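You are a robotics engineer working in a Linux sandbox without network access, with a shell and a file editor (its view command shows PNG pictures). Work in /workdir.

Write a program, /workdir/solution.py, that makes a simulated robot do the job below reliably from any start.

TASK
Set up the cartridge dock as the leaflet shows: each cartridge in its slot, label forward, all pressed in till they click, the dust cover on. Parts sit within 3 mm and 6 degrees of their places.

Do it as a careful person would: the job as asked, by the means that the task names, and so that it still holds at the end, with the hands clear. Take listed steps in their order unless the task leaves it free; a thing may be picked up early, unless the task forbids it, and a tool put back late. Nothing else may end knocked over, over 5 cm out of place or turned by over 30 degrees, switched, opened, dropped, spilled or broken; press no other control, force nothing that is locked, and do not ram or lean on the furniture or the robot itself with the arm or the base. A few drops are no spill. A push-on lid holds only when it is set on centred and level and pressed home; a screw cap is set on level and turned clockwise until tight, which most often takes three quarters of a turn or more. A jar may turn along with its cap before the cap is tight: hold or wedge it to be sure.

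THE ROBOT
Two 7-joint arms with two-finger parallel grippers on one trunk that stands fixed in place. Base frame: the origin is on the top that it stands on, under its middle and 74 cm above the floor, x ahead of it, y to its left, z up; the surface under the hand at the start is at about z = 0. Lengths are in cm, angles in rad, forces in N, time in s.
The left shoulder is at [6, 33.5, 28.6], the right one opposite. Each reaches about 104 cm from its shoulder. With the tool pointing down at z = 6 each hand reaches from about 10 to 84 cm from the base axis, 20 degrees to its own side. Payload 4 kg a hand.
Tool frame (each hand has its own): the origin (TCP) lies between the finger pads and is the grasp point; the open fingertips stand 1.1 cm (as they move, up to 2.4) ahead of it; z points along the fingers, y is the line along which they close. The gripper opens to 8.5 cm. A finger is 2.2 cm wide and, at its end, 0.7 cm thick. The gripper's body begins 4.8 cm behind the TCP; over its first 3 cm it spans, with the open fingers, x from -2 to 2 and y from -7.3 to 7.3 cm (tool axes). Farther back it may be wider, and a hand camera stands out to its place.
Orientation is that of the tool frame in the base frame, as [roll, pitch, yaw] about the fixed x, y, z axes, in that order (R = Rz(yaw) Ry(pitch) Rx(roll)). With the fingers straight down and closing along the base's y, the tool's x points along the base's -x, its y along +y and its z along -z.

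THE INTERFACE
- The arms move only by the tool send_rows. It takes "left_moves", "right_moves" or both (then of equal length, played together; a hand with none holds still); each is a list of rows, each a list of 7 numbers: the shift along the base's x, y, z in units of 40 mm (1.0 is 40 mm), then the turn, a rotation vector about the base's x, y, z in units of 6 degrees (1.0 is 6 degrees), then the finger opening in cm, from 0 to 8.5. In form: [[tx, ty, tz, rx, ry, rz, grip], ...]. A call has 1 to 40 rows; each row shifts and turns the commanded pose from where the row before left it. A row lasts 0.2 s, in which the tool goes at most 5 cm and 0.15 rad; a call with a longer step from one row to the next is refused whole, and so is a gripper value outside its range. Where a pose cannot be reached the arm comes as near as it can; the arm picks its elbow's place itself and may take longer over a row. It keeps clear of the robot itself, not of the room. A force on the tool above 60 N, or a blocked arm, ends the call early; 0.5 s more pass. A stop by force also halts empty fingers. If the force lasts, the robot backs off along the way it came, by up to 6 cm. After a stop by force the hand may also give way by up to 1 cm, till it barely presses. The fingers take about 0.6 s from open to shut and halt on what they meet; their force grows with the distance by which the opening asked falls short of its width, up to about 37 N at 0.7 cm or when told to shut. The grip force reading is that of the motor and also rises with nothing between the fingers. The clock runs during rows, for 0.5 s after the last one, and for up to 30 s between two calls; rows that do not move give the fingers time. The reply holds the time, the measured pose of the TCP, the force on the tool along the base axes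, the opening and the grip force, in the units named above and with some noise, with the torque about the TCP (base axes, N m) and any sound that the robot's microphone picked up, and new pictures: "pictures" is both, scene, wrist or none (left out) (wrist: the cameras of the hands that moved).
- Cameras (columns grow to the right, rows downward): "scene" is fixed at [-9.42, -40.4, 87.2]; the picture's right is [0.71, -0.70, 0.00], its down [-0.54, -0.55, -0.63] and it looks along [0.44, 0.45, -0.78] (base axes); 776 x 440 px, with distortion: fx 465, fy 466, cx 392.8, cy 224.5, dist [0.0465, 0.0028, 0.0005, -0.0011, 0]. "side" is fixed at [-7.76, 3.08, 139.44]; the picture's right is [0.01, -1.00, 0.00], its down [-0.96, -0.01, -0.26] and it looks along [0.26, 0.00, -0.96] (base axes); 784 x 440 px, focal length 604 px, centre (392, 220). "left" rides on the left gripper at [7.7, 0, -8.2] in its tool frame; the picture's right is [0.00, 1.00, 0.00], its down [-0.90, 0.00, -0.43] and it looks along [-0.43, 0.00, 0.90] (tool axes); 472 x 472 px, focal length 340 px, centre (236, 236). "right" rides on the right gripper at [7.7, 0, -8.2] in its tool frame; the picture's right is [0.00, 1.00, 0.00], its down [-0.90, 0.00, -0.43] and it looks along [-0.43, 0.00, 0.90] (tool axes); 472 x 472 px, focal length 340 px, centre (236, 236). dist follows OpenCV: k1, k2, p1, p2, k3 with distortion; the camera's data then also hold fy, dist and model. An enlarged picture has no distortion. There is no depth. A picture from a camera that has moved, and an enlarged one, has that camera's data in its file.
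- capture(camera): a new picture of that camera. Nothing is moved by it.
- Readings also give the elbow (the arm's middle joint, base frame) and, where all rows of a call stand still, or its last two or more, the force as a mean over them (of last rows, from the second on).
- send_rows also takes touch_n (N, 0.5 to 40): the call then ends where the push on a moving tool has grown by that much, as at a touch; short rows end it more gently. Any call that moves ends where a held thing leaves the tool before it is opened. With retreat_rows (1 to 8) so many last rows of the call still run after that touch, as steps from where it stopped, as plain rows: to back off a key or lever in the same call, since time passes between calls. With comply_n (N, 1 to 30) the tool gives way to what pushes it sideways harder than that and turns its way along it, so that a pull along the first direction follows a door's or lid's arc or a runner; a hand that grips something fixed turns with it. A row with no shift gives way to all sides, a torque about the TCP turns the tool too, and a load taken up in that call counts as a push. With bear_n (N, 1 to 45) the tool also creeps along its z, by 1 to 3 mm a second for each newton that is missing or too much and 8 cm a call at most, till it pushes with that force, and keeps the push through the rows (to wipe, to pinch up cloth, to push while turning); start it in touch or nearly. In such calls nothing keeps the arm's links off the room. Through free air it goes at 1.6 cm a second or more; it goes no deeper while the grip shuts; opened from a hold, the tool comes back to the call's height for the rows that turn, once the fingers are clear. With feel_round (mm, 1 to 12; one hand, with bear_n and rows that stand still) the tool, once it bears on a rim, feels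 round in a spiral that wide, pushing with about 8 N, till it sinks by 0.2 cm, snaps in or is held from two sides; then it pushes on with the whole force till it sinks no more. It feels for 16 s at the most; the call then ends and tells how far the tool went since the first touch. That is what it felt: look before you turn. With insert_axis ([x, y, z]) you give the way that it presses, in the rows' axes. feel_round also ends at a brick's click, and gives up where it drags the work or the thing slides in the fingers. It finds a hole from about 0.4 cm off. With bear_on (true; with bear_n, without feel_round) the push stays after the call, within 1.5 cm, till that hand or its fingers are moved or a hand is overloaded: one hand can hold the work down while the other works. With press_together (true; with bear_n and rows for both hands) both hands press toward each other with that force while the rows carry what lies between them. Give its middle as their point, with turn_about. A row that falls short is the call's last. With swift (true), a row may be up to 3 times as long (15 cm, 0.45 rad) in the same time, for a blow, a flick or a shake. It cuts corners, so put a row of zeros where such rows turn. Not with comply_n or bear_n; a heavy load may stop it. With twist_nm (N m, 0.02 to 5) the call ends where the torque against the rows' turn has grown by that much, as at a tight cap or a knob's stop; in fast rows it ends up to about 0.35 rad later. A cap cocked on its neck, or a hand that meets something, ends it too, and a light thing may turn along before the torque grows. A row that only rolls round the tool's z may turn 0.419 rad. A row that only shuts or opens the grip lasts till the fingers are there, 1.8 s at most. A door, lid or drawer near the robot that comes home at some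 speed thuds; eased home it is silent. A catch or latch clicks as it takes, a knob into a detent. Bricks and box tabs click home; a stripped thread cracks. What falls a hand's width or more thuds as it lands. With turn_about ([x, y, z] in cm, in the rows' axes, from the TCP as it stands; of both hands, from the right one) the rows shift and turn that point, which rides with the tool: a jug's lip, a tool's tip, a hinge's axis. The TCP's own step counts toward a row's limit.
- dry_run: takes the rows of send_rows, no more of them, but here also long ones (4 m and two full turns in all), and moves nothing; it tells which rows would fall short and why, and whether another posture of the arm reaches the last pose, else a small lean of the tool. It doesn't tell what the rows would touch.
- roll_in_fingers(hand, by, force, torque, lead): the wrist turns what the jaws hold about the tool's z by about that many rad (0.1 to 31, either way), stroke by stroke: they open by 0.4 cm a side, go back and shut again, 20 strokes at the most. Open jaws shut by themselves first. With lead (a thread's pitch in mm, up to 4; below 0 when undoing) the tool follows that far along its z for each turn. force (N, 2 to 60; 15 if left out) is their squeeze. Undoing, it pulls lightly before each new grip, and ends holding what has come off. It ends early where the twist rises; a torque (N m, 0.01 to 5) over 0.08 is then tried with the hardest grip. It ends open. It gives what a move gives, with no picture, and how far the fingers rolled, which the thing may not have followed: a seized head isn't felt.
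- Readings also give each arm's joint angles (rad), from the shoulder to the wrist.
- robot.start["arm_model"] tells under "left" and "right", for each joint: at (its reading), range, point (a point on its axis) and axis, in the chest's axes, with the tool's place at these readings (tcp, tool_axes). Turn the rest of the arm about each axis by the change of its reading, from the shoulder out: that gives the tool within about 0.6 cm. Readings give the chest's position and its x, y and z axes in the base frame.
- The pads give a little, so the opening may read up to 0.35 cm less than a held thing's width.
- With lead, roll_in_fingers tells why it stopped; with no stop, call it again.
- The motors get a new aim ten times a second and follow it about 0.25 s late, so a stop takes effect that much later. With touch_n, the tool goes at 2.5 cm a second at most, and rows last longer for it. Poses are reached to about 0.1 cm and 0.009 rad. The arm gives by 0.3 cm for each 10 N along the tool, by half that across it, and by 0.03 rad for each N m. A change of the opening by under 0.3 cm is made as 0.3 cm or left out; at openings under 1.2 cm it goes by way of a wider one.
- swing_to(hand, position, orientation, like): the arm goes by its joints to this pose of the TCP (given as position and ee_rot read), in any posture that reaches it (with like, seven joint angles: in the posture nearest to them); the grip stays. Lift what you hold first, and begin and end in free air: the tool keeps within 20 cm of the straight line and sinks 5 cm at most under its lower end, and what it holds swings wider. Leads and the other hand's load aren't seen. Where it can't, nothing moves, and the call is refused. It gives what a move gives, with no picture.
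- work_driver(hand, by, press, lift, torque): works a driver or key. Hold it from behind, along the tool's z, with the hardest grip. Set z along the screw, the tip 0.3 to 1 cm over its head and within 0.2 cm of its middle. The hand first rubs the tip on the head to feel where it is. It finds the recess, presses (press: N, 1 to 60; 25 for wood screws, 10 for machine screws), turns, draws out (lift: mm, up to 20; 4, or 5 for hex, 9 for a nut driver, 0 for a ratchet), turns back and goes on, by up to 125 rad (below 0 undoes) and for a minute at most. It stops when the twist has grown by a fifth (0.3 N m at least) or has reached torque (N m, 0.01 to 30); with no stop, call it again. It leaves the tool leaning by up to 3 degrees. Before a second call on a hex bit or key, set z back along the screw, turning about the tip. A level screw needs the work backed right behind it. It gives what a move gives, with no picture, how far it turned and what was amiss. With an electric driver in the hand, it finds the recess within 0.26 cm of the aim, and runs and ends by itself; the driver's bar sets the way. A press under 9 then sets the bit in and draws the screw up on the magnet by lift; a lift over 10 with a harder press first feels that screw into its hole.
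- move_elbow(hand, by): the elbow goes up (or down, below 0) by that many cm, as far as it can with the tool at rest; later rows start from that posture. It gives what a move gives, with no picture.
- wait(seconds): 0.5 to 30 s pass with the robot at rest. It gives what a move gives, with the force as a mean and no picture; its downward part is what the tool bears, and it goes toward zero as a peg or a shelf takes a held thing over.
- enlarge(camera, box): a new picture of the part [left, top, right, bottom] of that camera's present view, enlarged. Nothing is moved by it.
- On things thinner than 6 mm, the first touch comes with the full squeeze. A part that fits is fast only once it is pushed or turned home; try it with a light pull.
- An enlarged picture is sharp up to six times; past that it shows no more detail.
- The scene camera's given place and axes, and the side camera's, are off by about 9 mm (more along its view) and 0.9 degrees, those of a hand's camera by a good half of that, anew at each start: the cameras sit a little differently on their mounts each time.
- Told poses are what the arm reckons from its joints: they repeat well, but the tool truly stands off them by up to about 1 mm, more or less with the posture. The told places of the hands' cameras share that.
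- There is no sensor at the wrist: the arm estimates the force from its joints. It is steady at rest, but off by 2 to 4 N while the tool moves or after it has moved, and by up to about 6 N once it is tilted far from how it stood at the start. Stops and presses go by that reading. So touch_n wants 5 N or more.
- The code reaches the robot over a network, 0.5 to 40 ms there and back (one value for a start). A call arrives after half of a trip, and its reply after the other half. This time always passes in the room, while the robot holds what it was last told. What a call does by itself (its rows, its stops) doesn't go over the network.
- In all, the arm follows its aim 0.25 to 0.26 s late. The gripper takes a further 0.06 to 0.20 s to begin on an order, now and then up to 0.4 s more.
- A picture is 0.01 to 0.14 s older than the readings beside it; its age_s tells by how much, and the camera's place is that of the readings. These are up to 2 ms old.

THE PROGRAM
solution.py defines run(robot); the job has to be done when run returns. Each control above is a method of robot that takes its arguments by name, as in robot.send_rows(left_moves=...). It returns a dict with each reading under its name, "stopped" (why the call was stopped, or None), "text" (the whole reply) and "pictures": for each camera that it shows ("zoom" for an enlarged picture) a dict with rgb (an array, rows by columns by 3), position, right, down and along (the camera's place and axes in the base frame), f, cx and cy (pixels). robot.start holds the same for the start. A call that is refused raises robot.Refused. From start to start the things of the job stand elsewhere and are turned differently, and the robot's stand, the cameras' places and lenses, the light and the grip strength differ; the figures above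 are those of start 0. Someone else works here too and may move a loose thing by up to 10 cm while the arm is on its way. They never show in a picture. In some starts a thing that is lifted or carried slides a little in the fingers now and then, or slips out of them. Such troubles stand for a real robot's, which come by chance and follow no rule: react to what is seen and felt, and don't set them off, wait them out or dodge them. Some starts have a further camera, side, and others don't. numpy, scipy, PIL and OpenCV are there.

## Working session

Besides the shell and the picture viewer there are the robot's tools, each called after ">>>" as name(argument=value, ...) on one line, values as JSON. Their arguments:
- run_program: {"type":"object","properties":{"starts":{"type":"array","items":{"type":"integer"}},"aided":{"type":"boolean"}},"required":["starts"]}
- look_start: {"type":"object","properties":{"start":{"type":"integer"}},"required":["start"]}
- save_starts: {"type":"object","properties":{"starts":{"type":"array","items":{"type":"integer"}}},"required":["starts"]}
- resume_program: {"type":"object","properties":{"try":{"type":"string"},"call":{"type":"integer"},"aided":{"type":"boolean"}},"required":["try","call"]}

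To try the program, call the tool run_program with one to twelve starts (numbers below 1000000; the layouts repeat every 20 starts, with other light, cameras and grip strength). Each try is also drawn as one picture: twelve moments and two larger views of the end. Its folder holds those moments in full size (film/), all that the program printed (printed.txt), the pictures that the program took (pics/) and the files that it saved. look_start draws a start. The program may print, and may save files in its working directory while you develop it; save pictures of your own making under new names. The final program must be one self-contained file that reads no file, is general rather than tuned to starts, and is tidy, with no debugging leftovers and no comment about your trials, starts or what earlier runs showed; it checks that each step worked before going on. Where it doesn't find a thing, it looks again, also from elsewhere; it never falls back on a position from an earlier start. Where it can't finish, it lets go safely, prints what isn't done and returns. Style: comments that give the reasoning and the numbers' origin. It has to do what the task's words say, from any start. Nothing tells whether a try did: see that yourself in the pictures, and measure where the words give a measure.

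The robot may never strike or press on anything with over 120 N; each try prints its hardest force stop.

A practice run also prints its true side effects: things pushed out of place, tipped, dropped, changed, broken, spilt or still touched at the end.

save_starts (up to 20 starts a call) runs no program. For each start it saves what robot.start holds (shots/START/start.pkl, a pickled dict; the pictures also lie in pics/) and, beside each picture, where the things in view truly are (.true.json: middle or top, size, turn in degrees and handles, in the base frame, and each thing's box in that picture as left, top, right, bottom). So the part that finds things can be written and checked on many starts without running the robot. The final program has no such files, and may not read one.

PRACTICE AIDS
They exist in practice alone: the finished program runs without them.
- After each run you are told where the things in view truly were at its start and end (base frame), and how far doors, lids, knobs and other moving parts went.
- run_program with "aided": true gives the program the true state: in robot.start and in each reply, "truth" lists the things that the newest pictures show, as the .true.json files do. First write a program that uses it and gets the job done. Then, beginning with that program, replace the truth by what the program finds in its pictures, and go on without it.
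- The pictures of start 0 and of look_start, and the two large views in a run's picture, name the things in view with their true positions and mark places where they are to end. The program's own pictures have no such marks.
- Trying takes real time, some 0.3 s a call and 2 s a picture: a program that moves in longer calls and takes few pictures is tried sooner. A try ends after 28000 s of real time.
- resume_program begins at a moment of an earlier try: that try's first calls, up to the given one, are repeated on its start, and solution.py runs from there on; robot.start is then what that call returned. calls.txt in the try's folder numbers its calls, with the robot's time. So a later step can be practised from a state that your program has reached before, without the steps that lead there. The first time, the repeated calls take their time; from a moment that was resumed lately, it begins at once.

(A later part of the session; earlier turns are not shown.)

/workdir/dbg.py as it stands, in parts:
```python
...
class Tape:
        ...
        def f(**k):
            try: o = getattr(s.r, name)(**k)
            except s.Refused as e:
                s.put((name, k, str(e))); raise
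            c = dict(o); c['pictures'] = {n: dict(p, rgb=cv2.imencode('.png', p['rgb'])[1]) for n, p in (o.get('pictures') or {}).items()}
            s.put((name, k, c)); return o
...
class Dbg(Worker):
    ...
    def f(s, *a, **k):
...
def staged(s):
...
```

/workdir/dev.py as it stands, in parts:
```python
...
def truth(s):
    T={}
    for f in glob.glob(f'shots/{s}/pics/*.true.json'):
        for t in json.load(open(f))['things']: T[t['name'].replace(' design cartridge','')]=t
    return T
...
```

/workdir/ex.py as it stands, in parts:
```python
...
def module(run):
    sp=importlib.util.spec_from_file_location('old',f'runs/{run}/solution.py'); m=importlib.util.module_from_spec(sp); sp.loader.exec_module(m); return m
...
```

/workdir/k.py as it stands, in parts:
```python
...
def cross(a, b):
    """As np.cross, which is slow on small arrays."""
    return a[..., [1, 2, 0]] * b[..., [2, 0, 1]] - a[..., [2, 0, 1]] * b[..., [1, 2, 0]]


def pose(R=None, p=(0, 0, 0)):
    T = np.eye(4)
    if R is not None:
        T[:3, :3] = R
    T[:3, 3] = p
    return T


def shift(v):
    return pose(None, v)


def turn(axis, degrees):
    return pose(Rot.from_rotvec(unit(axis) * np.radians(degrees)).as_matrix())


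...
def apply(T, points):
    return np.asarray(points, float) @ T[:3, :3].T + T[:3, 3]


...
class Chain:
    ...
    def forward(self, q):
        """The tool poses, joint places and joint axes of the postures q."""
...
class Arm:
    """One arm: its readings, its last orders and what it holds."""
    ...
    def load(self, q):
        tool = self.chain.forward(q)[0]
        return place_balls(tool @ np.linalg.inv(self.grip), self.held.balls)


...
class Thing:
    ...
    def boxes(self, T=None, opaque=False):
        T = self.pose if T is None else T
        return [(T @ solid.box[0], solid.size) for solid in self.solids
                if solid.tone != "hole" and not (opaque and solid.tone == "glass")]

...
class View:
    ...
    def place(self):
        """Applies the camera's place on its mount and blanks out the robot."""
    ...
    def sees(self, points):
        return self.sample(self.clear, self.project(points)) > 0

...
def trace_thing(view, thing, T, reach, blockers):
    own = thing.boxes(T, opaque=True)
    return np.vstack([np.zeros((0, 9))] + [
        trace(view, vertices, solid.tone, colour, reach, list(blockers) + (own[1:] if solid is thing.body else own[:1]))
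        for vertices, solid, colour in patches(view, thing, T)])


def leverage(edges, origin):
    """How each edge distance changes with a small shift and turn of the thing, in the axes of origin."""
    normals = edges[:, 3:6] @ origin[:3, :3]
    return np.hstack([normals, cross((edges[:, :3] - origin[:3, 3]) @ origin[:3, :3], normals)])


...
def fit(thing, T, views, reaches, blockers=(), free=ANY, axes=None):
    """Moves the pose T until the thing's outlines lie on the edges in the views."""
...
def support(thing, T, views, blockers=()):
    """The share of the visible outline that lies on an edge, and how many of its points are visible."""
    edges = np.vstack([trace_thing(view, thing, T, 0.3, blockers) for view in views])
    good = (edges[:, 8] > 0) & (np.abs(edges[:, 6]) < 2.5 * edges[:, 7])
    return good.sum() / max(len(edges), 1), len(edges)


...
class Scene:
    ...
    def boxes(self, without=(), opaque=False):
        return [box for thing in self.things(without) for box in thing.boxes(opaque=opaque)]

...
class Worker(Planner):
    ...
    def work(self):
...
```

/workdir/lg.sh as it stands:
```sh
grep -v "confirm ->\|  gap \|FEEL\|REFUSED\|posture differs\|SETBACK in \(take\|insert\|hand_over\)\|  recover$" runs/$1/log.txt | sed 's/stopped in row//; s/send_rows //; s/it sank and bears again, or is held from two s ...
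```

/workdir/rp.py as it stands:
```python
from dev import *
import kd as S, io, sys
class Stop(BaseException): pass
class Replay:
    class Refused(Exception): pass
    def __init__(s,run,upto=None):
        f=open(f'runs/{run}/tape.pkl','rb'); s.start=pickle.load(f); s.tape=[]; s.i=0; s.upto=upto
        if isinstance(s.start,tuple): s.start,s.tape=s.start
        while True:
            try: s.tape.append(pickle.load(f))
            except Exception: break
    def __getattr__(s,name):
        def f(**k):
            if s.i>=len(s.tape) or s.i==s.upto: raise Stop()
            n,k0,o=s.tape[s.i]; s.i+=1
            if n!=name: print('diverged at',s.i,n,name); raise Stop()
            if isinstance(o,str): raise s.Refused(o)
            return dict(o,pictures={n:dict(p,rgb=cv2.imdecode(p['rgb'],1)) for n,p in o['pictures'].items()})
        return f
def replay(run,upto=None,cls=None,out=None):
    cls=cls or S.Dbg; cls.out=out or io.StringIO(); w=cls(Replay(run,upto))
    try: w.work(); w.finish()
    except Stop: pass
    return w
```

```bash
cd /workdir; export OMP_NUM_THREADS=1 OPENBLAS_NUM_THREADS=1; cat > kc.py <<'E'
# gathers, for each view of the dock in a run, its edges against the true dock pose
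from ex import *
import contextlib, os, multiprocessing as mp
def gather(run):
    if os.path.exists(f'runs/{run}/edges.pkl'): return
    O=module(run); V=[]
    class D(O.Dbg):
        def snap(s,arm):
            v=super().snap(arm); v.n=s.n; v.q=arm.q.copy(); v.fn=sys._getframe(1).f_code.co_name
            v.bl=[b for p in s.scene.parts if p.pose is not None for b in p.boxes(opaque=True)]; v.held=arm.held and arm.held.name
            v.tr=copy.deepcopy(s.truth.get('cartridge dock')); v.cov=s.scene.cover.seat is not None or s.scene.cover.arm is not None; V.append(v); return v
    D.out=io.StringIO(); w=D(rp.Replay(run)); sc=w.scene
    try:
        with contextlib.redirect_stdout(D.out): O.staged(w) if getattr(O,'SCEN',0) else w.work()
    except (rp.Stop,Exception): pass
    if sc.dock.pose is None: return
    recs=[]
    for v in V:
        if not v.tr: continue
        v.place()
        T0=O.shift([*v.tr['centre'][:2],sc.dock.pose[2,3]])@O.turn(O.Z,v.tr['yaw']+90)
        if v.sees(O.apply(T0,sc.dock.vertices)).mean()<0.3: continue
        T=O.fit(sc.dock,T0,[v],(0.8,0.6,0.4,0.3,0.2,0.15),v.bl,O.FLAT); sup=O.support(sc.dock,T,[v],v.bl)
        if sup[0]<0.6 or sup[1]<100: continue
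        T6=O.fit(sc.dock,T,[v],(0.3,0.2,0.15),v.bl)
        e=O.trace_thing(v,sc.dock,T6,0.15,v.bl); e[:,:3]=O.apply(T0@np.linalg.inv(T6),e[:,:3]); e[:,6]=((e[:,:3]-v.eye)*e[:,3:6]).sum(axis=1)
        recs.append(dict(n=v.n,arm=v.arm.name,q=v.q,fn=v.fn,held=v.held,cov=v.cov,camera=v.camera,told=v.told,tool=v.tool,T0=T0,T=T,sup=sup,edges=e))
    pickle.dump(dict(start=w.robot.start,recs=recs,cal={a.name:(a.mount,a.offset) for a in w.arms}),open(f'runs/{run}/edges.pkl','wb'))
    print(run,len(recs),flush=True)
if __name__=='__main__':
    runs=sorted(f.split('/')[1] for g in sys.argv[1:] for f in glob.glob(f'runs/{g}/tape.pkl'))
    with mp.Pool(2,maxtasksperchild=1) as p: p.map(gather,runs,1)
E
timeout 570 python kc.py '022_start8*' '020*' 2>&1 | tail -20
```

```text
020_start41 40
020_start62 43
020_start69 42
020_start71 40
020_start70 48
020_start73 40
020_start72 43
020_start74 40
020_start75 59
022_start80 46
020_start76 44
022_start81 25
022_start82 43
```

```bash
cd /workdir; export OMP_NUM_THREADS=1 OPENBLAS_NUM_THREADS=1; (timeout 2000 python kc.py '019*' '017*' > tmp/kc.txt 2>&1 &) ; cat > kf.py <<'E'
from dev import *
import k as S, sys
def jac(ch,r,e):
    tool,j,a=(x[0] for x in ch.forward(r['q'][None]))
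    n=e[:,3:6]; P=e[:,:3]
    Jq=-np.stack([(S.cross(np.tile(a[i],(len(P),1)),P-j[i])*n).sum(1) for i in range(7)],1)
    return dict(mount=-S.leverage(e,r['camera']),q=Jq,off=-n,dock=S.leverage(e,S.shift(r['T0'][:3,3]))[:,[0,1,5]])
def solve(J,e,damp):
    d,s,f=e[:,6:].T; x=np.zeros(J.shape[1])
    for tol in (1,.5,.2,.1,.05,.03):
        w=f/s**2/(1+((d+J@x)/np.maximum(1.5*s,tol))**2)**2
        x=-np.linalg.solve(J.T@(J*w[:,None])+np.diag(damp),J.T@(w*d))
    return x
def flat(Js,e,res):
    e=e.copy(); e[:,6]=res; return solve(Js['dock'],e,[1,1,150])
def load_(run):
    d=pickle.load(open(f'runs/{run}/edges.pkl','rb')); ch={n:S.Arm(n,d['start']).chain for n in('left','right')}
    for r in d['recs']: r['J']=jac(ch[r['arm']],r,r['edges'])
    return d
if __name__=='__main__':
  for f in sorted(glob.glob('runs/*/edges.pkl')):
    run=f.split('/')[1]; d=load_(run)
    for arm in('left','right'):
        R=[r for r in d['recs'] if r['arm']==arm]
        if len(R)<8: continue
        e=np.vstack([r['edges'] for r in R]); out=[]
        for keys,damp in (((),[]),(('mount','off'),[20,20,20,4e4,4e4,4e4,500,500,500]),(('mount','off','q'),[20,20,20,4e4,4e4,4e4,500,500,500]+[1e5]*7)):
            st=lambda r:np.hstack([r['J'][k] for k in keys]+[np.zeros((len(r['edges']),0))])
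            x=solve(np.vstack([st(r) for r in R]),e,damp) if keys else np.zeros(0)
            err=np.array([np.linalg.norm(flat(r['J'],r['edges'],r['edges'][:,6]+st(r)@x)[:2]) for r in R])
            out.append(f'{np.sqrt((err**2).mean()):.2f}/{err.max():.2f}')
        print(run,arm[0],len(R),*out,'dq mrad',(1000*x[9:15]).round(1),'off',x[6:9].round(2))
E
python kf.py
```

```text
020_start41 l 23 0.14/0.36 0.08/0.18 0.02/0.06 dq mrad [-0.4 -0.9  0.1  0.5 -1.6  0.6] off [ 0.05 -0.03 -0.08]
020_start41 r 17 0.07/0.15 0.04/0.11 0.02/0.04 dq mrad [-1.2 -0.   0.4  0.3  0.9 -0.2] off [-0.03  0.09 -0.04]
020_start62 l 24 0.09/0.16 0.04/0.06 0.04/0.06 dq mrad [ 0.5 -0.2  0.2 -0.  -0.5  0. ] off [ 0.05 -0.03 -0.08]
020_start62 r 19 0.08/0.15 0.02/0.04 0.02/0.03 dq mrad [-0.9 -0.1 -0.4 -0.3 -0.3 -0.1] off [ 0.02 -0.04 -0.03]
020_start69 l 22 0.05/0.13 0.04/0.10 0.03/0.08 dq mrad [ 1.7 -1.1  1.3  0.2 -0.1 -0.6] off [-0.02  0.04 -0.08]
020_start69 r 20 0.07/0.14 0.04/0.09 0.02/0.04 dq mrad [ 1.4 -0.1  0.1 -1.3  0.2 -0. ] off [ 0.01 -0.06 -0.01]
020_start70 l 28 0.05/0.11 0.03/0.07 0.03/0.06 dq mrad [-0.6  0.4  0.8  0.2 -0.1 -0.1] off [-0.05 -0.03 -0.06]
020_start70 r 20 0.04/0.07 0.03/0.04 0.02/0.05 dq mrad [ 0.9 -0.8 -0.1  0.  -0.3 -0.1] off [ 0.   -0.03 -0.  ]
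020_start71 l 25 0.09/0.15 0.05/0.16 0.02/0.05 dq mrad [-0.5  0.  -0.1 -0.6 -1.5  0.1] off [ 0.06  0.02 -0.08]
020_start71 r 15 0.13/0.19 0.03/0.07 0.02/0.04 dq mrad [-1.8 -1.9 -0.7  0.7 -0.1  0.5] off [ 0.06  0.01 -0.07]
020_start72 l 26 0.09/0.21 0.05/0.14 0.04/0.15 dq mrad [ 1.6 -1.  -0.5  0.5  0.1 -0.1] off [ 0.05 -0.   -0.06]
020_start72 r 17 0.08/0.11 0.02/0.04 0.02/0.06 dq mrad [-1.1 -0.5 -0.3 -0.2  0.4  0. ] off [-0.07 -0.04 -0.05]
020_start73 l 23 0.10/0.20 0.04/0.12 0.04/0.12 dq mrad [-0.5  0.2 -0.3 -0.1 -0.3  0.3] off [-0.04 -0.07 -0.08]
020_start73 r 17 0.10/0.22 0.06/0.15 0.03/0.06 dq mrad [ 0.7  1.5  0.5  0.6 -0.5  0.7] off [ 0.02 -0.02  0.02]
020_start74 l 25 0.05/0.09 0.04/0.08 0.03/0.06 dq mrad [ 1.8 -0.9  0.2  0.4  0.   0.5] off [ 0.03  0.01 -0.08]
020_start74 r 15 0.06/0.11 0.02/0.04 0.02/0.04 dq mrad [-0.9  0.5  0.   0.5  0.2 -0. ] off [-0.05  0.04  0.01]
020_start75 l 29 0.08/0.13 0.03/0.08 0.02/0.07 dq mrad [ 1.1 -0.5 -0.  -0.   0.1 -0.1] off [ 0.04 -0.02 -0.08]
020_start75 r 30 0.08/0.16 0.03/0.05 0.03/0.06 dq mrad [-0.7 -0.3  0.3  0.  -0.1  0.1] off [-0.   -0.03 -0.04]
020_start76 l 20 0.12/0.18 0.04/0.10 0.03/0.05 dq mrad [ 0.6 -0.4  0.5  0.5  0.5  0.7] off [ 0.05  0.04 -0.1 ]
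020_start76 r 24 0.11/0.17 0.02/0.05 0.02/0.03 dq mrad [-0.1 -0.2  0.  -0.3 -0.5  0. ] off [ 0.04  0.07 -0.02]
022_start80 l 41 0.33/0.59 0.22/0.41 0.02/0.06 dq mrad [-2.   1.3  0.4 -0.1 -5.4 -1.1] off [ 0.03 -0.04 -0.07]
022_start81 l 14 0.07/0.21 0.04/0.13 0.04/0.12 dq mrad [-0.9  0.3 -0.5  0.3 -0.3 -0.1] off [ 0.04 -0.05 -0.05]
022_start81 r 11 0.08/0.16 0.04/0.09 0.03/0.07 dq mrad [-0.8 -0.3 -0.3  0.1 -0.   0.9] off [ 0.02 -0.01 -0.03]
022_start82 l 37 0.11/0.25 0.05/0.11 0.03/0.11 dq mrad [ 1.2  1.2  0.4 -1.1 -0.4 -0.4] off [ 0.02  0.01 -0.07]
```

```bash
cd /workdir; export OMP_NUM_THREADS=1 OPENBLAS_NUM_THREADS=1; sleep 420; cat tmp/kc.txt | wc -l; cat > kg.py <<'E'
from kf import *
def calib(d,R,pq,po=500):
    # parameters: dock(3), per arm mount(6) off(2) q(6); priors are about the told values
    rows=[];E=[]
    def row(r):
        own=np.hstack([r['J']['mount'],r['J']['off'][:,:2],r['J']['q'][:,:6]])
        return np.hstack([r['J']['dock']]+[own*(r['arm']==a) for a in('left','right')])
    x=solve(np.vstack([row(r) for r in R]),np.vstack([r['edges'] for r in R]),[1,1,150]+([2,2,2,4e3,4e3,4e3,po,po]+[pq]*6)*2)
    x0=x.copy(); x0[:3]=0
    return x,lambda r: np.linalg.norm(flat(r['J'],r['edges'],r['edges'][:,6]+row(r)@x0)[:2])
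tot={}
for f in sorted(glob.glob('runs/*/edges.pkl')):
    run=f.split('/')[1]; d=load_(run); R=d['recs']
    last=max(i for i,r in enumerate(R) if r['fn']=='look' and r['n']<56 and np.linalg.norm(r['camera'][:2,3]-r['T0'][:2,3])<3)
    first,rest=R[:last+1],R[last+1:]
    extra=[]
    for a in('left','right'):
        for k in range(2):
            have=np.array([r['q'] for r in first+extra if r['arm']==a]); c=[r for r in rest if r['arm']==a and r['sup'][1]>200]
            if c: extra.append(max(c,key=lambda r:np.abs(np.exp(1j*have[:,6])-np.exp(1j*r['q'][6])).min()))
    out={'run':np.array([np.linalg.norm((r['T']-r['T0'])[:2,3]) for r in rest])}
    for name,Rs,pq,po in(('A',first,1e9,500),('B5',first,1e5,500),('B6',first,1e6,500),('B7',first,4e6,4e3),('C1',first+extra[::2],1e6,2e3),('C2',first+extra,1e6,2e3),('all',R,1e6,2e3)):
        x,err=calib(d,Rs,pq,po); out[name]=np.array([err(r) for r in rest])
    print(run,len(first),len(rest),*[f'{k} {np.sqrt((e**2).mean()):.2f}/{e.max():.2f}' for k,e in out.items()],(1000*x[11:17]).round(1),(1000*x[25:]).round(1))
    for k,e in out.items(): tot.setdefault(k,[]).extend(e)
print({k:np.round([np.sqrt(np.mean(np.square(e))),np.percentile(e,95),np.percentile(e,99)],3).tolist() for k,e in tot.items()})
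E
python kg.py
```

```text
10
017_start22 9 55 run 0.06/0.12 A 0.09/0.18 B5 0.08/0.18 B6 0.07/0.14 B7 0.06/0.12 C1 0.07/0.15 C2 0.07/0.15 all 0.06/0.12 [-0.8  0.3 -0.2 -0.3 -0.2 -0. ] [-0.5  1.   0.2  0.1  0.3  0. ]
017_start40 9 25 run 0.06/0.13 A 0.06/0.12 B5 0.12/0.29 B6 0.11/0.24 B7 0.10/0.20 C1 0.09/0.17 C2 0.11/0.18 all 0.08/0.13 [-0.2 -0.1 -1.2 -0.4  0.1 -0.4] [-1.5  0.3 -0.9  0.8  0.1 -0.3]
017_start41 10 171 run 0.12/0.27 A 0.12/0.27 B5 0.17/0.33 B6 0.17/0.34 B7 0.17/0.31 C1 0.13/0.27 C2 0.11/0.22 all 0.06/0.22 [-1.7  0.8 -0.1  0.3 -1.6  0.6] [ 0.1  0.6  0.2 -0.1  0.9  0.1]
017_start43 9 25 run 0.06/0.13 A 0.06/0.12 B5 0.05/0.11 B6 0.06/0.13 B7 0.06/0.13 C1 0.07/0.13 C2 0.06/0.13 all 0.03/0.08 [ 0.4 -0.   0.1 -0.1  0.3 -0.8] [-1.3  0.4 -1.   0.5 -0.2 -0.2]
017_start44 11 38 run 0.18/0.60 A 0.17/0.58 B5 0.14/0.61 B6 0.13/0.60 B7 0.13/0.58 C1 0.11/0.52 C2 0.08/0.32 all 0.06/0.18 [ 1.9  1.8  2.1  0.9  2.6 -0.5] [-0.1 -0.2 -0.5  0.2 -1.   0.2]
017_start45 9 44 run 0.07/0.17 A 0.08/0.18 B5 0.05/0.10 B6 0.06/0.12 B7 0.07/0.13 C1 0.06/0.11 C2 0.07/0.14 all 0.05/0.09 [-0.1  1.5 -1.6 -0.6  0.8  0.2] [ 1.   0.7  0.3 -0.6 -0.2 -0.3]
017_start46 9 41 run 0.16/0.41 A 0.17/0.43 B5 0.21/0.33 B6 0.20/0.34 B7 0.19/0.36 C1 0.16/0.26 C2 0.12/0.24 all 0.11/0.16 [-1.7  1.2 -0.8 -0.2  0.   0.8] [-0.6  1.2 -1.8 -1.4  2.   2.4]
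017_start47 9 24 run 0.15/0.28 A 0.15/0.30 B5 0.12/0.23 B6 0.11/0.21 B7 0.09/0.21 C1 0.09/0.19 C2 0.08/0.17 all 0.05/0.09 [-0.2  3.5 -0.7  0.1 -0.7 -0.6] [ 1.   0.9 -1.2 -0.5  0.1 -0. ]
017_start50 9 33 run 0.10/0.21 A 0.10/0.20 B5 0.11/0.28 B6 0.09/0.18 B7 0.08/0.14 C1 0.09/0.16 C2 0.10/0.16 all 0.09/0.15 [-0.9  0.8  0.4  0.  -0.1 -0.5] [ 0.   0.9 -0.2 -0.7  1.6  0.9]
017_start52 9 41 run 0.07/0.15 A 0.07/0.16 B5 0.12/0.32 B6 0.09/0.20 B7 0.08/0.18 C1 0.10/0.22 C2 0.08/0.17 all 0.05/0.11 [ 0.8  0.8  0.1 -0.3  0.2 -0.1] [-0.4  0.2 -0.2  0.1 -0.2 -0. ]
020_start41 10 30 run 0.13/0.36 A 0.12/0.35 B5 0.15/0.33 B6 0.10/0.24 B7 0.08/0.20 C1 0.11/0.23 C2 0.09/0.21 all 0.04/0.08 [-1.1  0.3  0.2 -0.4 -1.5  0.6] [-0.4  0.5  0.3  0.   1.  -0.2]
020_start62 10 33 run 0.09/0.16 A 0.09/0.17 B5 0.13/0.20 B6 0.11/0.18 B7 0.10/0.18 C1 0.10/0.17 C2 0.08/0.16 all 0.05/0.13 [ 0.3  0.2  0.6 -0.9 -0.4 -0.3] [-0.6  0.5 -0.2 -0.7 -0.3 -0.1]
020_start69 9 33 run 0.07/0.14 A 0.06/0.13 B5 0.06/0.14 B6 0.06/0.11 B7 0.06/0.10 C1 0.05/0.10 C2 0.06/0.13 all 0.04/0.10 [ 1.1  1.   1.1 -0.6  0.2 -0.5] [ 1.   0.2  0.  -1.4  0.2 -0. ]
020_start70 9 39 run 0.05/0.12 A 0.06/0.12 B5 0.08/0.15 B6 0.07/0.15 B7 0.07/0.13 C1 0.06/0.14 C2 0.06/0.13 all 0.04/0.10 [-0.4  1.4  0.3  0.1 -0.2 -0.1] [ 0.2 -0.8 -0.1  0.  -0.3 -0.1]
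020_start71 9 31 run 0.11/0.19 A 0.12/0.22 B5 0.14/0.35 B6 0.12/0.28 B7 0.11/0.24 C1 0.14/0.31 C2 0.11/0.22 all 0.07/0.13 [-0.8  0.6  0.1 -0.7 -1.4  0. ] [-1.2 -0.2 -0.3 -0.2 -0.2  0.7]
020_start72 9 34 run 0.09/0.21 A 0.10/0.21 B5 0.13/0.23 B6 0.11/0.22 B7 0.10/0.22 C1 0.13/0.26 C2 0.14/0.29 all 0.09/0.22 [-0.6 -0.8 -0.8 -0.2  0.1  0.1] [-0.1  0.2 -0.1 -0.8  0.1 -0.1]
020_start73 9 31 run 0.10/0.22 A 0.10/0.23 B5 0.12/0.25 B6 0.09/0.19 B7 0.08/0.20 C1 0.07/0.15 C2 0.07/0.17 all 0.05/0.15 [ 0.8  1.7  0.1 -1.  -0.3  0.2] [-0.3  1.   0.5  0.8 -0.5  0.7]
020_start74 9 31 run 0.06/0.11 A 0.07/0.14 B5 0.10/0.19 B6 0.08/0.14 B7 0.07/0.11 C1 0.08/0.13 C2 0.06/0.11 all 0.05/0.11 [-0.2  0.5 -0.8  0.3  0.1  0.6] [ 0.5  0.2 -0.1  0.6  0.3 -0. ]
020_start75 9 50 run 0.08/0.16 A 0.08/0.17 B5 0.11/0.27 B6 0.10/0.24 B7 0.10/0.23 C1 0.07/0.15 C2 0.09/0.14 all 0.06/0.10 [-0.9  0.6 -0.8 -0.1  0.6 -0.7] [-0.4  0.5  0.2 -0.7 -0.1  0.2]
020_start76 10 34 run 0.12/0.18 A 0.12/0.18 B5 0.13/0.26 B6 0.13/0.25 B7 0.12/0.23 C1 0.10/0.22 C2 0.08/0.13 all 0.09/0.15 [ 1.   1.   0.7 -1.2  0.8  0.9] [-0.5  0.4 -0.2 -0.6 -0.4 -0. ]
022_start80 9 37 run 0.35/0.60 A 0.35/0.60 B5 0.09/0.18 B6 0.09/0.20 B7 0.14/0.29 C1 0.06/0.11 C2 0.06/0.12 all 0.04/0.06 [-2.3  1.5 -0.6  0.4 -5.4 -1.9] [ 0.6 -0.1 -0.9  0.3  1.   0.4]
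022_start81 10 15 run 0.09/0.21 A 0.09/0.21 B5 0.15/0.40 B6 0.12/0.32 B7 0.11/0.28 C1 0.11/0.23 C2 0.12/0.25 all 0.08/0.17 [-1.4  0.6 -0.8  0.1 -0.5 -0. ] [-0.4  0.2 -0.1 -0.2 -0.   1.1]
022_start82 9 34 run 0.11/0.25 A 0.12/0.27 B5 0.12/0.23 B6 0.11/0.24 B7 0.11/0.25 C1 0.06/0.15 C2 0.06/0.15 all 0.05/0.15 [ 0.6  1.5  0.2 -0.6 -0.3 -1.1] [-0.2  0.1 -0.6  0.2  0.1  0.1]
{'run': [0.125, 0.222, 0.437], 'A': [0.126, 0.224, 0.434], 'B5': [0.13, 0.239, 0.301], 'B6': [0.121, 0.235, 0.296], 'B7': [0.116, 0.225, 0.281], 'C1': [0.1, 0.177, 0.226], 'C2': [0.091, 0.157, 0.213], 'all': [0.062, 0.11, 0.148]}
```

```bash
cd /workdir; cat tmp/kc.txt | wc -l; cat > d23.py <<'E'
import pickle,glob
for fn in sorted(glob.glob('runs/01[4-9]*/tape.pkl')+glob.glob('runs/02*/tape.pkl')):
    f=open(fn,'rb'); n=0; seq=[]
    try:
        while True:
            x=pickle.load(f); o=x if isinstance(x,dict) else x[-1]
            if isinstance(o,dict):
                tr=o.get('truth') or []
                for t in tr['things'] if isinstance(tr,dict) else tr:
                    if t['name']=='cartridge dock':
                        v=(*t['centre'],t['yaw'])
                        if not seq or seq[-1][1]!=v: seq.append((n,v))
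            n+=1
    except EOFError: pass
    if len(seq)>1: print(fn.split('/')[1],seq[:8],len(seq))
E
python d23.py
```

```text
10
015_start21 [(0, (36.0, 3.0, 3.2, -90.0)), (212, (35.9, 3.0, 3.2, -90.0))] 2
015_start27 [(0, (36.0, 8.0, 3.2, -90.0)), (431, (36.0, 7.9, 3.2, -90.0))] 2
015_start30 [(0, (36.0, 8.0, 3.2, -90.0)), (535, (35.9, 8.0, 3.2, -90.0)), (536, (35.9, 7.9, 3.2, -90.0)), (574, (35.9, 7.9, 3.2, -91.0))] 4
016_start33 [(0, (36.0, 3.0, 3.2, -90.0)), (242, (35.9, 3.0, 3.2, -90.0)), (391, (36.0, 3.0, 3.2, -90.0))] 3
016_start34 [(0, (36.0, 8.0, 3.2, -90.0)), (487, (35.9, 8.1, 3.2, -90.0))] 2
017_start43 [(0, (36.0, 8.0, 3.2, -90.0)), (538, (35.8, 8.1, 3.2, -91.0))] 2
019_start66 [(0, (36.0, 8.0, 3.2, -90.0)), (912, (35.9, 8.0, 3.2, -90.0)), (961, (35.9, 7.9, 3.2, -90.0))] 3
021_start70 [(0, (36.0, 8.0, 3.2, -90.0)), (376, (35.9, 8.1, 3.2, -90.0))] 2
```

```bash
cd /workdir; export OMP_NUM_THREADS=1 OPENBLAS_NUM_THREADS=1; cat tmp/kc.txt | wc -l; cat > kh.py <<'E'
from kf import *
def row(r):
    own=np.hstack([r['J']['mount'],r['J']['off'],r['J']['q'][:,:6]])
    return np.hstack([r['J']['dock']]+[own*(r['arm']==a) for a in('left','right')])
def upd(x0,info,R):
    J=np.vstack([row(r) for r in R]); e=np.vstack([r['edges'] for r in R]); d,s,f=e[:,6:].T; d=d+J@x0; x=np.zeros(len(x0))
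    for tol in (1,.5,.2,.1,.05,.03):
        w=f/s**2/(1+((d+J@x)/np.maximum(1.5*s,tol))**2)**2; H=J.T@(J*w[:,None])+info
        x=-np.linalg.solve(H,J.T@(w*d))
    return x0+x,H
def prior(pq,po,pz=1e9,dock=[1,1,150]): return np.diag(dock+([2,2,2,4e3,4e3,4e3,po,po,pz]+[pq]*6)*2)
def toolerr(ch,r,x):
    x=x[3:18] if r['arm']=='left' else x[18:]
    T=ch.forward(np.array([r['q']+np.append(x[9:],0),r['q']]))[0]; return (T[0]-T[1])[:2,3]+x[6:8]
D={}
for f in sorted(glob.glob('runs/*/edges.pkl')):
    run=f.split('/')[1]; d=load_(run); R=d['recs']; ch={n:S.Arm(n,d['start']).chain for n in('left','right')}
    c=[i for i,r in enumerate(R) if r['fn']=='look' and r['n']<56 and np.linalg.norm(r['camera'][:2,3]-r['T0'][:2,3])<3]
    if not c: continue
    # undo the run's own offset, so that priors are about the told values
    base=np.zeros(33); base[9:12]=-d['cal']['left'][1]; base[24:27]=-d['cal']['right'][1]
    xt,_=upd(base,prior(3e5,2e3,300,[1e9,1e9,1e5]),R)
    D[run]=(R[:c[-1]+1],R[c[-1]+1:],ch,xt,base)
def ev(pq,po,noise,pz=1e9,verbose=False,use=('insert',)):
    E=[]
    for run,(first,rest,ch,xt,base) in D.items():
        x,H=upd(base,prior(pq,po,pz),first); es=[]
        for r in rest:
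            if r['fn'] not in use: continue
            if noise is None: dock=flat(r['J'],r['edges'],r['edges'][:,6]+row(r)[:,3:]@x[3:])
            else:
                P=np.linalg.inv(H); P[[0,1,2],[0,1,2]]+=np.square([noise,noise,noise/10]); x,H=upd(x,np.linalg.inv(P),[r]); dock=x[:3]
            if r['fn']=='insert': es.append(np.linalg.norm(dock[:2]-toolerr(ch[r['arm']],r,x)+toolerr(ch[r['arm']],r,xt)))
        E+=es
        if verbose and es: print(run,np.round(es,2))
    print(pq,po,noise,pz,len(E),np.round([np.sqrt(np.mean(np.square(E))),np.percentile(E,95),np.max(E)],3))
if __name__=='__main__':
    ev(1e10,500,None)
    for pq in(3e5,1e6,4e6): ev(pq,1e9,None); ev(pq,2e3,None)
    for noise in (0.1,0.03,0.01,0.003):
        for pq in(1e6,4e6): ev(pq,1e9,noise); ev(pq,2e3,noise)
    ev(1e10,500,0.01)
E
python kh.py
```

```text
10
10000000000.0 500 None 1000000000.0 181 [0.046 0.084 0.165]
300000.0 1000000000.0 None 1000000000.0 181 [0.053 0.095 0.181]
300000.0 2000.0 None 1000000000.0 181 [0.052 0.095 0.18 ]
1000000.0 1000000000.0 None 1000000000.0 181 [0.048 0.086 0.175]
1000000.0 2000.0 None 1000000000.0 181 [0.047 0.088 0.174]
4000000.0 1000000000.0 None 1000000000.0 181 [0.044 0.079 0.167]
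4000000.0 2000.0 None 1000000000.0 181 [0.043 0.077 0.168]
1000000.0 1000000000.0 0.1 1000000000.0 181 [0.044 0.076 0.176]
1000000.0 2000.0 0.1 1000000000.0 181 [0.043 0.075 0.176]
4000000.0 1000000000.0 0.1 1000000000.0 181 [0.042 0.068 0.171]
4000000.0 2000.0 0.1 1000000000.0 181 [0.04  0.067 0.172]
1000000.0 1000000000.0 0.03 1000000000.0 181 [0.037 0.061 0.155]
1000000.0 2000.0 0.03 1000000000.0 181 [0.036 0.061 0.155]
4000000.0 1000000000.0 0.03 1000000000.0 181 [0.037 0.061 0.15 ]
4000000.0 2000.0 0.03 1000000000.0 181 [0.035 0.059 0.152]
1000000.0 1000000000.0 0.01 1000000000.0 181 [0.027 0.044 0.089]
1000000.0 2000.0 0.01 1000000000.0 181 [0.026 0.044 0.091]
4000000.0 1000000000.0 0.01 1000000000.0 181 [0.027 0.047 0.082]
4000000.0 2000.0 0.01 1000000000.0 181 [0.026 0.048 0.086]
1000000.0 1000000000.0 0.003 1000000000.0 181 [0.021 0.037 0.054]
1000000.0 2000.0 0.003 1000000000.0 181 [0.02  0.038 0.054]
4000000.0 1000000000.0 0.003 1000000000.0 181 [0.019 0.036 0.046]
4000000.0 2000.0 0.003 1000000000.0 181 [0.018 0.034 0.044]
10000000000.0 500 0.01 1000000000.0 181 [0.031 0.057 0.121]
```

```bash
cd /workdir; ps aux | grep kc.py | head -5; cat tmp/kc.txt; sh lg.sh 017_start44 150 | grep -i "setback\|refind\|proud\|off dock" | head -50; cat runs/017_start44/printed.txt
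```

```text
agent    11135  0.0  0.0   7696  3192 ?        S    23:06   0:00 timeout 2000 python kc.py 019* 017*
agent    11351  0.0  0.0   4320  2684 ?        S    23:15   0:00 grep kc.py
017_start40 34
017_start22 64
017_start43 34
017_start44 49
017_start45 53
017_start41 181
017_start46 50
017_start47 33
017_start50 42
017_start52 50
019_start61 86
 114  195.5 c  21      !! touch [1.0, -1.0, -0.0] 1.6 proud 0.79
 115  198.8 c  21      !! touch heard: snap [0.0, 1.0, 2.0] 1.6 proud 0.05
 117  201.7 c  21      let_go off dock [0.1  0.32]
Setback: the yellow slipped out of the left hand.
 225  371.5 c  30      !! touch [-1.0, -1.0, 1.0] 1.6 proud 0.54
 226  374.8 c  30      !! touch heard: snap [1.0, -1.0, 1.0] 1.6 proud 0.00
 228  377.8 c  30      let_go off dock [0.13 0.37]
 291  483.6 c  36      !! touch [0.0, -1.0, 0.0] 1.6 proud 0.75
 292  486.9 c  36      !! None heard: snap [-2.0, 7.0, 23.0] 1.6 proud 0.03
 294  490.1 c  36      let_go off dock [0.13 0.4 ]
 355  588.2 c  39      !! touch [0.0, -2.0, 1.0] 1.6 proud 1.38
 356  592.6 c  39      !! sank heard: snap [0.0, -2.0, 2.0] 1.6 proud 0.04
 358  595.4 c  39      let_go off dock [0.08 0.55]
 399  656.9 c  41      !! touch [0.0, -2.0, 1.0] 1.6 proud 1.44
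 400  661.8 c  41      !! sank heard: snap [0.0, -2.0, 2.0] 1.6 proud 0.02
 402  664.6 c  41      let_go off dock [0.09 0.59]
 462  755.0 c  46      !! touch [0.0, 1.0, 0.0] 1.6 proud 0.56
 463  758.1 c  46      !! None heard: snap [-1.0, 3.0, 22.0] 1.6 proud 0.00
 465  761.5 c  46      let_go off dock [0.17 0.65]
 500  815.9 c  47      !! touch [3.0, -1.0, 2.0] 0.88 proud 0.55
 501  819.0 c  47      !! None heard: snap [-1.0, 3.0, 20.0] 0.88 proud 0.01
 503  822.2 c  47      let_go off dock [0.11 0.44]
Setback: the knob slipped out of the left hand.
Setback: the left hand fell short of its goal.
Setback: the left hand fell short of its goal.
Setback: the left hand fell short of its goal.
 641 1065.9 c  66      !! touch [0.0, 1.0, 0.0] 2.72 proud 1.00
 642 1070.0 c  66      !! sank heard: snap [2.0, 0.0, -1.0] 2.72 proud -0.00
 644 1073.0 c  66      let_go off dock [0.18 0.57]
 697 1149.8 c  69      !! touch [0.0, -2.0, 1.0] 1.4 proud 0.62
 698 1163.1 c  69      !! sank [1.0, -3.0, -1.0] 1.4 proud -0.04
 699 1165.1 c  69      !! touch [-0.0, -3.0, -0.0] 1.4 proud -0.04
 701 1167.9 c  69      let_go off dock [0.21 0.55]
undone [] setbacks [0, 1, 0, 0, 0, 0, 0, 4, 0] time 1192 cpu 70
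```

```bash
cd /workdir; export OMP_NUM_THREADS=1 OPENBLAS_NUM_THREADS=1; sleep 200; cat > ki.py <<'E'
from kh import *
def ev2(pq,po,noise,press,allviews=True,pz=1e9):
    E=[];I=[];Rz=[];Tl=[]
    for run,(first,rest,ch,xt,base) in D.items():
        x,H=upd(base,prior(pq,po,pz),first); pend=0
        for r in rest:
            resid=lambda: np.linalg.norm(flat(r['J'],r['edges'],r['edges'][:,6]+row(r)@x)[:2])
            I.append(resid())
            if allviews or r['fn']=='insert':
                P=np.linalg.inv(H); s=np.hypot(noise,pend); P[[0,1,2],[0,1,2]]+=np.square([s,s,s/10]); x,H=upd(x,np.linalg.inv(P),[r]); pend=0
            Rz.append(resid())
            if r['fn']=='insert': E.append(np.linalg.norm(x[:2]-toolerr(ch[r['arm']],r,x)+toolerr(ch[r['arm']],r,xt))); pend=press
    f=lambda E: np.round([np.sqrt(np.mean(np.square(E))),np.percentile(E,95),np.max(E)],3)
    print(pq,po,noise,press,allviews,pz,len(E),f(E),'before',f(I),'after',f(Rz))
ev2(1e10,500,1,0,False)
for pq in (3e5,1e6,4e6):
    ev2(pq,1e9,0,0.1); ev2(pq,2e3,0,0.1)
ev2(1e6,1e9,0.01,0.1); ev2(1e6,1e9,0.01,0); ev2(1e6,1e9,0.02,0); ev2(1e6,1e9,0.03,0); ev2(1e6,2e3,0.01,0.1,True,2e3); ev2(1e6,1e9,0.02,0,False)
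E
python ki.py
```

```text
10000000000.0 500 1 0 False 1000000000.0 214 [0.047 0.083 0.18 ] before [0.109 0.206 0.595] after [0.106 0.204 0.595]
300000.0 1000000000.0 0 0.1 True 1000000000.0 214 [0.028 0.053 0.092] before [0.065 0.126 0.333] after [0.033 0.065 0.188]
300000.0 2000.0 0 0.1 True 1000000000.0 214 [0.026 0.047 0.087] before [0.063 0.122 0.325] after [0.033 0.065 0.195]
1000000.0 1000000000.0 0 0.1 True 1000000000.0 214 [0.027 0.053 0.082] before [0.063 0.124 0.285] after [0.033 0.065 0.188]
1000000.0 2000.0 0 0.1 True 1000000000.0 214 [0.025 0.047 0.076] before [0.061 0.121 0.313] after [0.033 0.064 0.196]
4000000.0 1000000000.0 0 0.1 True 1000000000.0 214 [0.026 0.05  0.069] before [0.061 0.119 0.316] after [0.033 0.066 0.198]
4000000.0 2000.0 0 0.1 True 1000000000.0 214 [0.024 0.044 0.062] before [0.059 0.113 0.376] after [0.033 0.064 0.196]
1000000.0 1000000000.0 0.01 0.1 True 1000000000.0 214 [0.028 0.05  0.098] before [0.066 0.127 0.429] after [0.022 0.037 0.237]
1000000.0 1000000000.0 0.01 0 True 1000000000.0 214 [0.025 0.044 0.092] before [0.063 0.115 0.458] after [0.024 0.045 0.235]
1000000.0 1000000000.0 0.02 0 True 1000000000.0 214 [0.03  0.052 0.14 ] before [0.068 0.129 0.458] after [0.018 0.028 0.227]
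1000000.0 1000000000.0 0.03 0 True 1000000000.0 214 [0.033 0.057 0.154] before [0.072 0.136 0.462] after [0.014 0.018 0.228]
1000000.0 2000.0 0.01 0.1 True 2000.0 214 [0.024 0.044 0.097] before [0.053 0.105 0.373] after [0.018 0.028 0.217]
1000000.0 1000000000.0 0.02 0 False 1000000000.0 214 [0.034 0.056 0.136] before [0.099 0.19  0.455] after [0.096 0.19  0.455]
```

```bash
cd /workdir; cp -r src tmp/src_before_kalman; grep -n "offset\|\.aim\|follow_dock\|sight_dock\|robust_step\|calibrate\|view.tool\|\.correct" src/*.py dbg.py reg.py fake.py t4.py mc.py ex.py | grep -v "^src/55_fit.py:[45][0-9]:" | cut -c1-170; cat reg.py; cat ed.py
```

```text
src/00_head.py:6:The hand cameras survey the table and are calibrated on the dock. Each part is then measured from close by,
src/20_kin.py:55:        """Postures for a tool pose: the closed form of an arm without offsets, then refined."""
src/40_arms.py:22:        self.offset = np.zeros(3)   # from the tool's told place to its true one
src/40_arms.py:23:        self.aim = np.zeros(3)      # what is added to a place on the dock so as to hit it
src/40_arms.py:38:        self.tool = pose(Rot.from_euler("xyz", value("ee_rot")).as_matrix(), value("position") + self.offset)
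src/40_arms.py:45:        self.offset = self.offset + change
src/40_arms.py:245:                reply = self.call("swing_to", hand=arm.name, position=(path[-1] - arm.offset).tolist(), like=b.tolist(),
src/50_views.py:47:        self.camera = shift(self.arm.offset) @ self.told @ self.arm.mount
src/55_fit.py:61:    offset = steps[3:-3][k] + np.clip(0.5 * (after - before) / np.maximum(2 * peak - before - after, 1e-6), -1, 1)
src/55_fit.py:62:    found = (peak > 0.008) & (ends[np.arange(len(k)), k] > 0.2) & (np.abs(offset) < width + 0.5)
src/55_fit.py:63:    edge = at + outward * offset[:, None]
src/55_fit.py:82:def robust_step(J, edges, reach, damping):
src/55_fit.py:99:        step[free] = robust_step(leverage(edges, origin)[:, free], edges, reach, np.array([20, 20, 20, 150, 150, 150])[free])
src/55_fit.py:134:def calibrate(dock, views, sightings):
src/55_fit.py:135:    """Finds the dock's pose together with each camera's place on its mount and each arm's offset.
src/55_fit.py:152:        step = robust_step(np.vstack(J), np.vstack(edges), tolerance, damping)
src/55_fit.py:156:            arm.correct(np.append(change[6:], 0))
src/60_scene.py:126:    def sight_dock(self, views, near):
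src/60_scene.py:136:    def follow_dock(self, views, T=None, reaches=(0.6, 0.4, 0.2, 0.15)):
src/70_looks.py:89:    def calibrate_on(self, dock, views):
src/70_looks.py:90:        """Adds close pictures of the dock to the views, and calibrates both cameras on them."""
src/70_looks.py:101:        sightings = self.scene.sight_dock(views, dock)
src/70_looks.py:105:        calibrate(self.scene.dock, views, sightings)
src/70_looks.py:110:        """Surveys the table, calibrates both cameras on the dock and finds the things."""
src/70_looks.py:125:        self.calibrate_on(dock, views)
src/70_looks.py:158:            if self.scene.follow_dock(views):
src/70_looks.py:161:            if T is not None and self.scene.follow_dock(views, T, (1.5, 1.0, 0.6, 0.4, 0.2, 0.15)):
src/90_work.py:150:        if not self.scene.follow_dock([view]):
src/90_work.py:159:        tool = shift(arm.aim) @ self.scene.dock.pose @ goal @ arm.grip
src/90_work.py:187:        arm.aim[:2] += 0.5 * (np.clip((part.pose - self.scene.dock.pose @ goal)[:2, 3], -0.4, 0.4) - arm.aim[:2])
src/90_work.py:195:        if not self.scene.follow_dock(views):
dbg.py:73:        if name == 'get_bearings': s.log('dock', s.err(s.scene.dock), [a.offset.round(2).tolist() for a in s.arms], len(s.scene.holders), 'unfound', [p.name for
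t4.py:34:    sc.follow_dock=lambda *a:True; w.get_bearings=lambda:None; return w
ex.py:13:            seats={p.name:p.seat for p in sc.parts},truth=copy.deepcopy(s.truth),arms={a.name:dict(offset=a.offset,mount=a.mount,white=a.white,q=a.q,tool=a.tool,
ex.py:26:    fd=sc.follow_dock; rv=sc.review
ex.py:29:    sc.follow_dock=follow; sc.review=review
ex.py:49:        x=r['arms'][a.name]; a.correct(x['offset']); a.mount,a.white=x['mount'],x['white']
# re-runs every recorded review and confirm with the present code; blind=1 forgets the target's pose first
from ex import *
import k as S, glob, multiprocessing as mp
blind=int(sys.argv[1])
def one(run):
    out=[]; n=0
    for r in states(run)['recs']:
        if r['kind'] not in('review','confirm') or (run=='016_start32' and r['n']>510): continue
        w,V,P=restore(S,run,r); sc=w.scene
        if r['kind']=='confirm':
            if blind: continue
            p=P[r['part']]; p.views=V[1:]
            try: w.confirm(p,V[0])
            except S.Setback as e: out.append(f"{run} {r['n']} confirm {e}")
            continue
        tg=r['target']
        T={p:r['truth'].get(tkey(p.name)) for p in sc.loose()}
        near=[p for p in T if T[p] and (tg is None or np.linalg.norm(T[p]['centre']-tg)<5)]
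        if tg is None and r['n']>100: continue
        if blind:
            for p in near: p.pose=None
        sc.review(V,tg)
        for p in near:
            n+=1; t=T[p]
            e=99 if p.pose is None else np.linalg.norm(S.apply(p.pose,p.middle)-t['centre'])
            if e>(0.5 if tg is not None else 1.0): out.append(f"{run} {r['n']} {'survey' if tg is None else 'close'} {p.name} {e:.2f} {t['centre']} t{t.get('tilt')}")
    return n,out
if __name__=='__main__':
    runs=[f.split('/')[1] for f in sorted(glob.glob('runs/'+(sys.argv[2] if len(sys.argv)>2 else '01[5-9]')+'*/states.pkl'))]
    with mp.Pool(2) as pool: R=pool.map(one,runs,1)
    print(sum(n for n,_ in R)); print('\n'.join(l for _,o in R for l in o))
def sub(f,a,b,c=1):
    f='src/'+[x for x in __import__('os').listdir('src') if x.startswith(str(f))][0]
    s=open(f).read(); assert a in s,(f,a); assert c==0 or s.count(a)==1,('ambiguous',a); open(f,'w').write(s.replace(a,b))
def between(f,a,b,new):
    f='src/'+[x for x in __import__('os').listdir('src') if x.startswith(str(f))][0]
    s=open(f).read(); i=s.index(a); j=s.index(b,i+1) if b else len(s); open(f,'w').write(s[:i]+new+s[j:])
```

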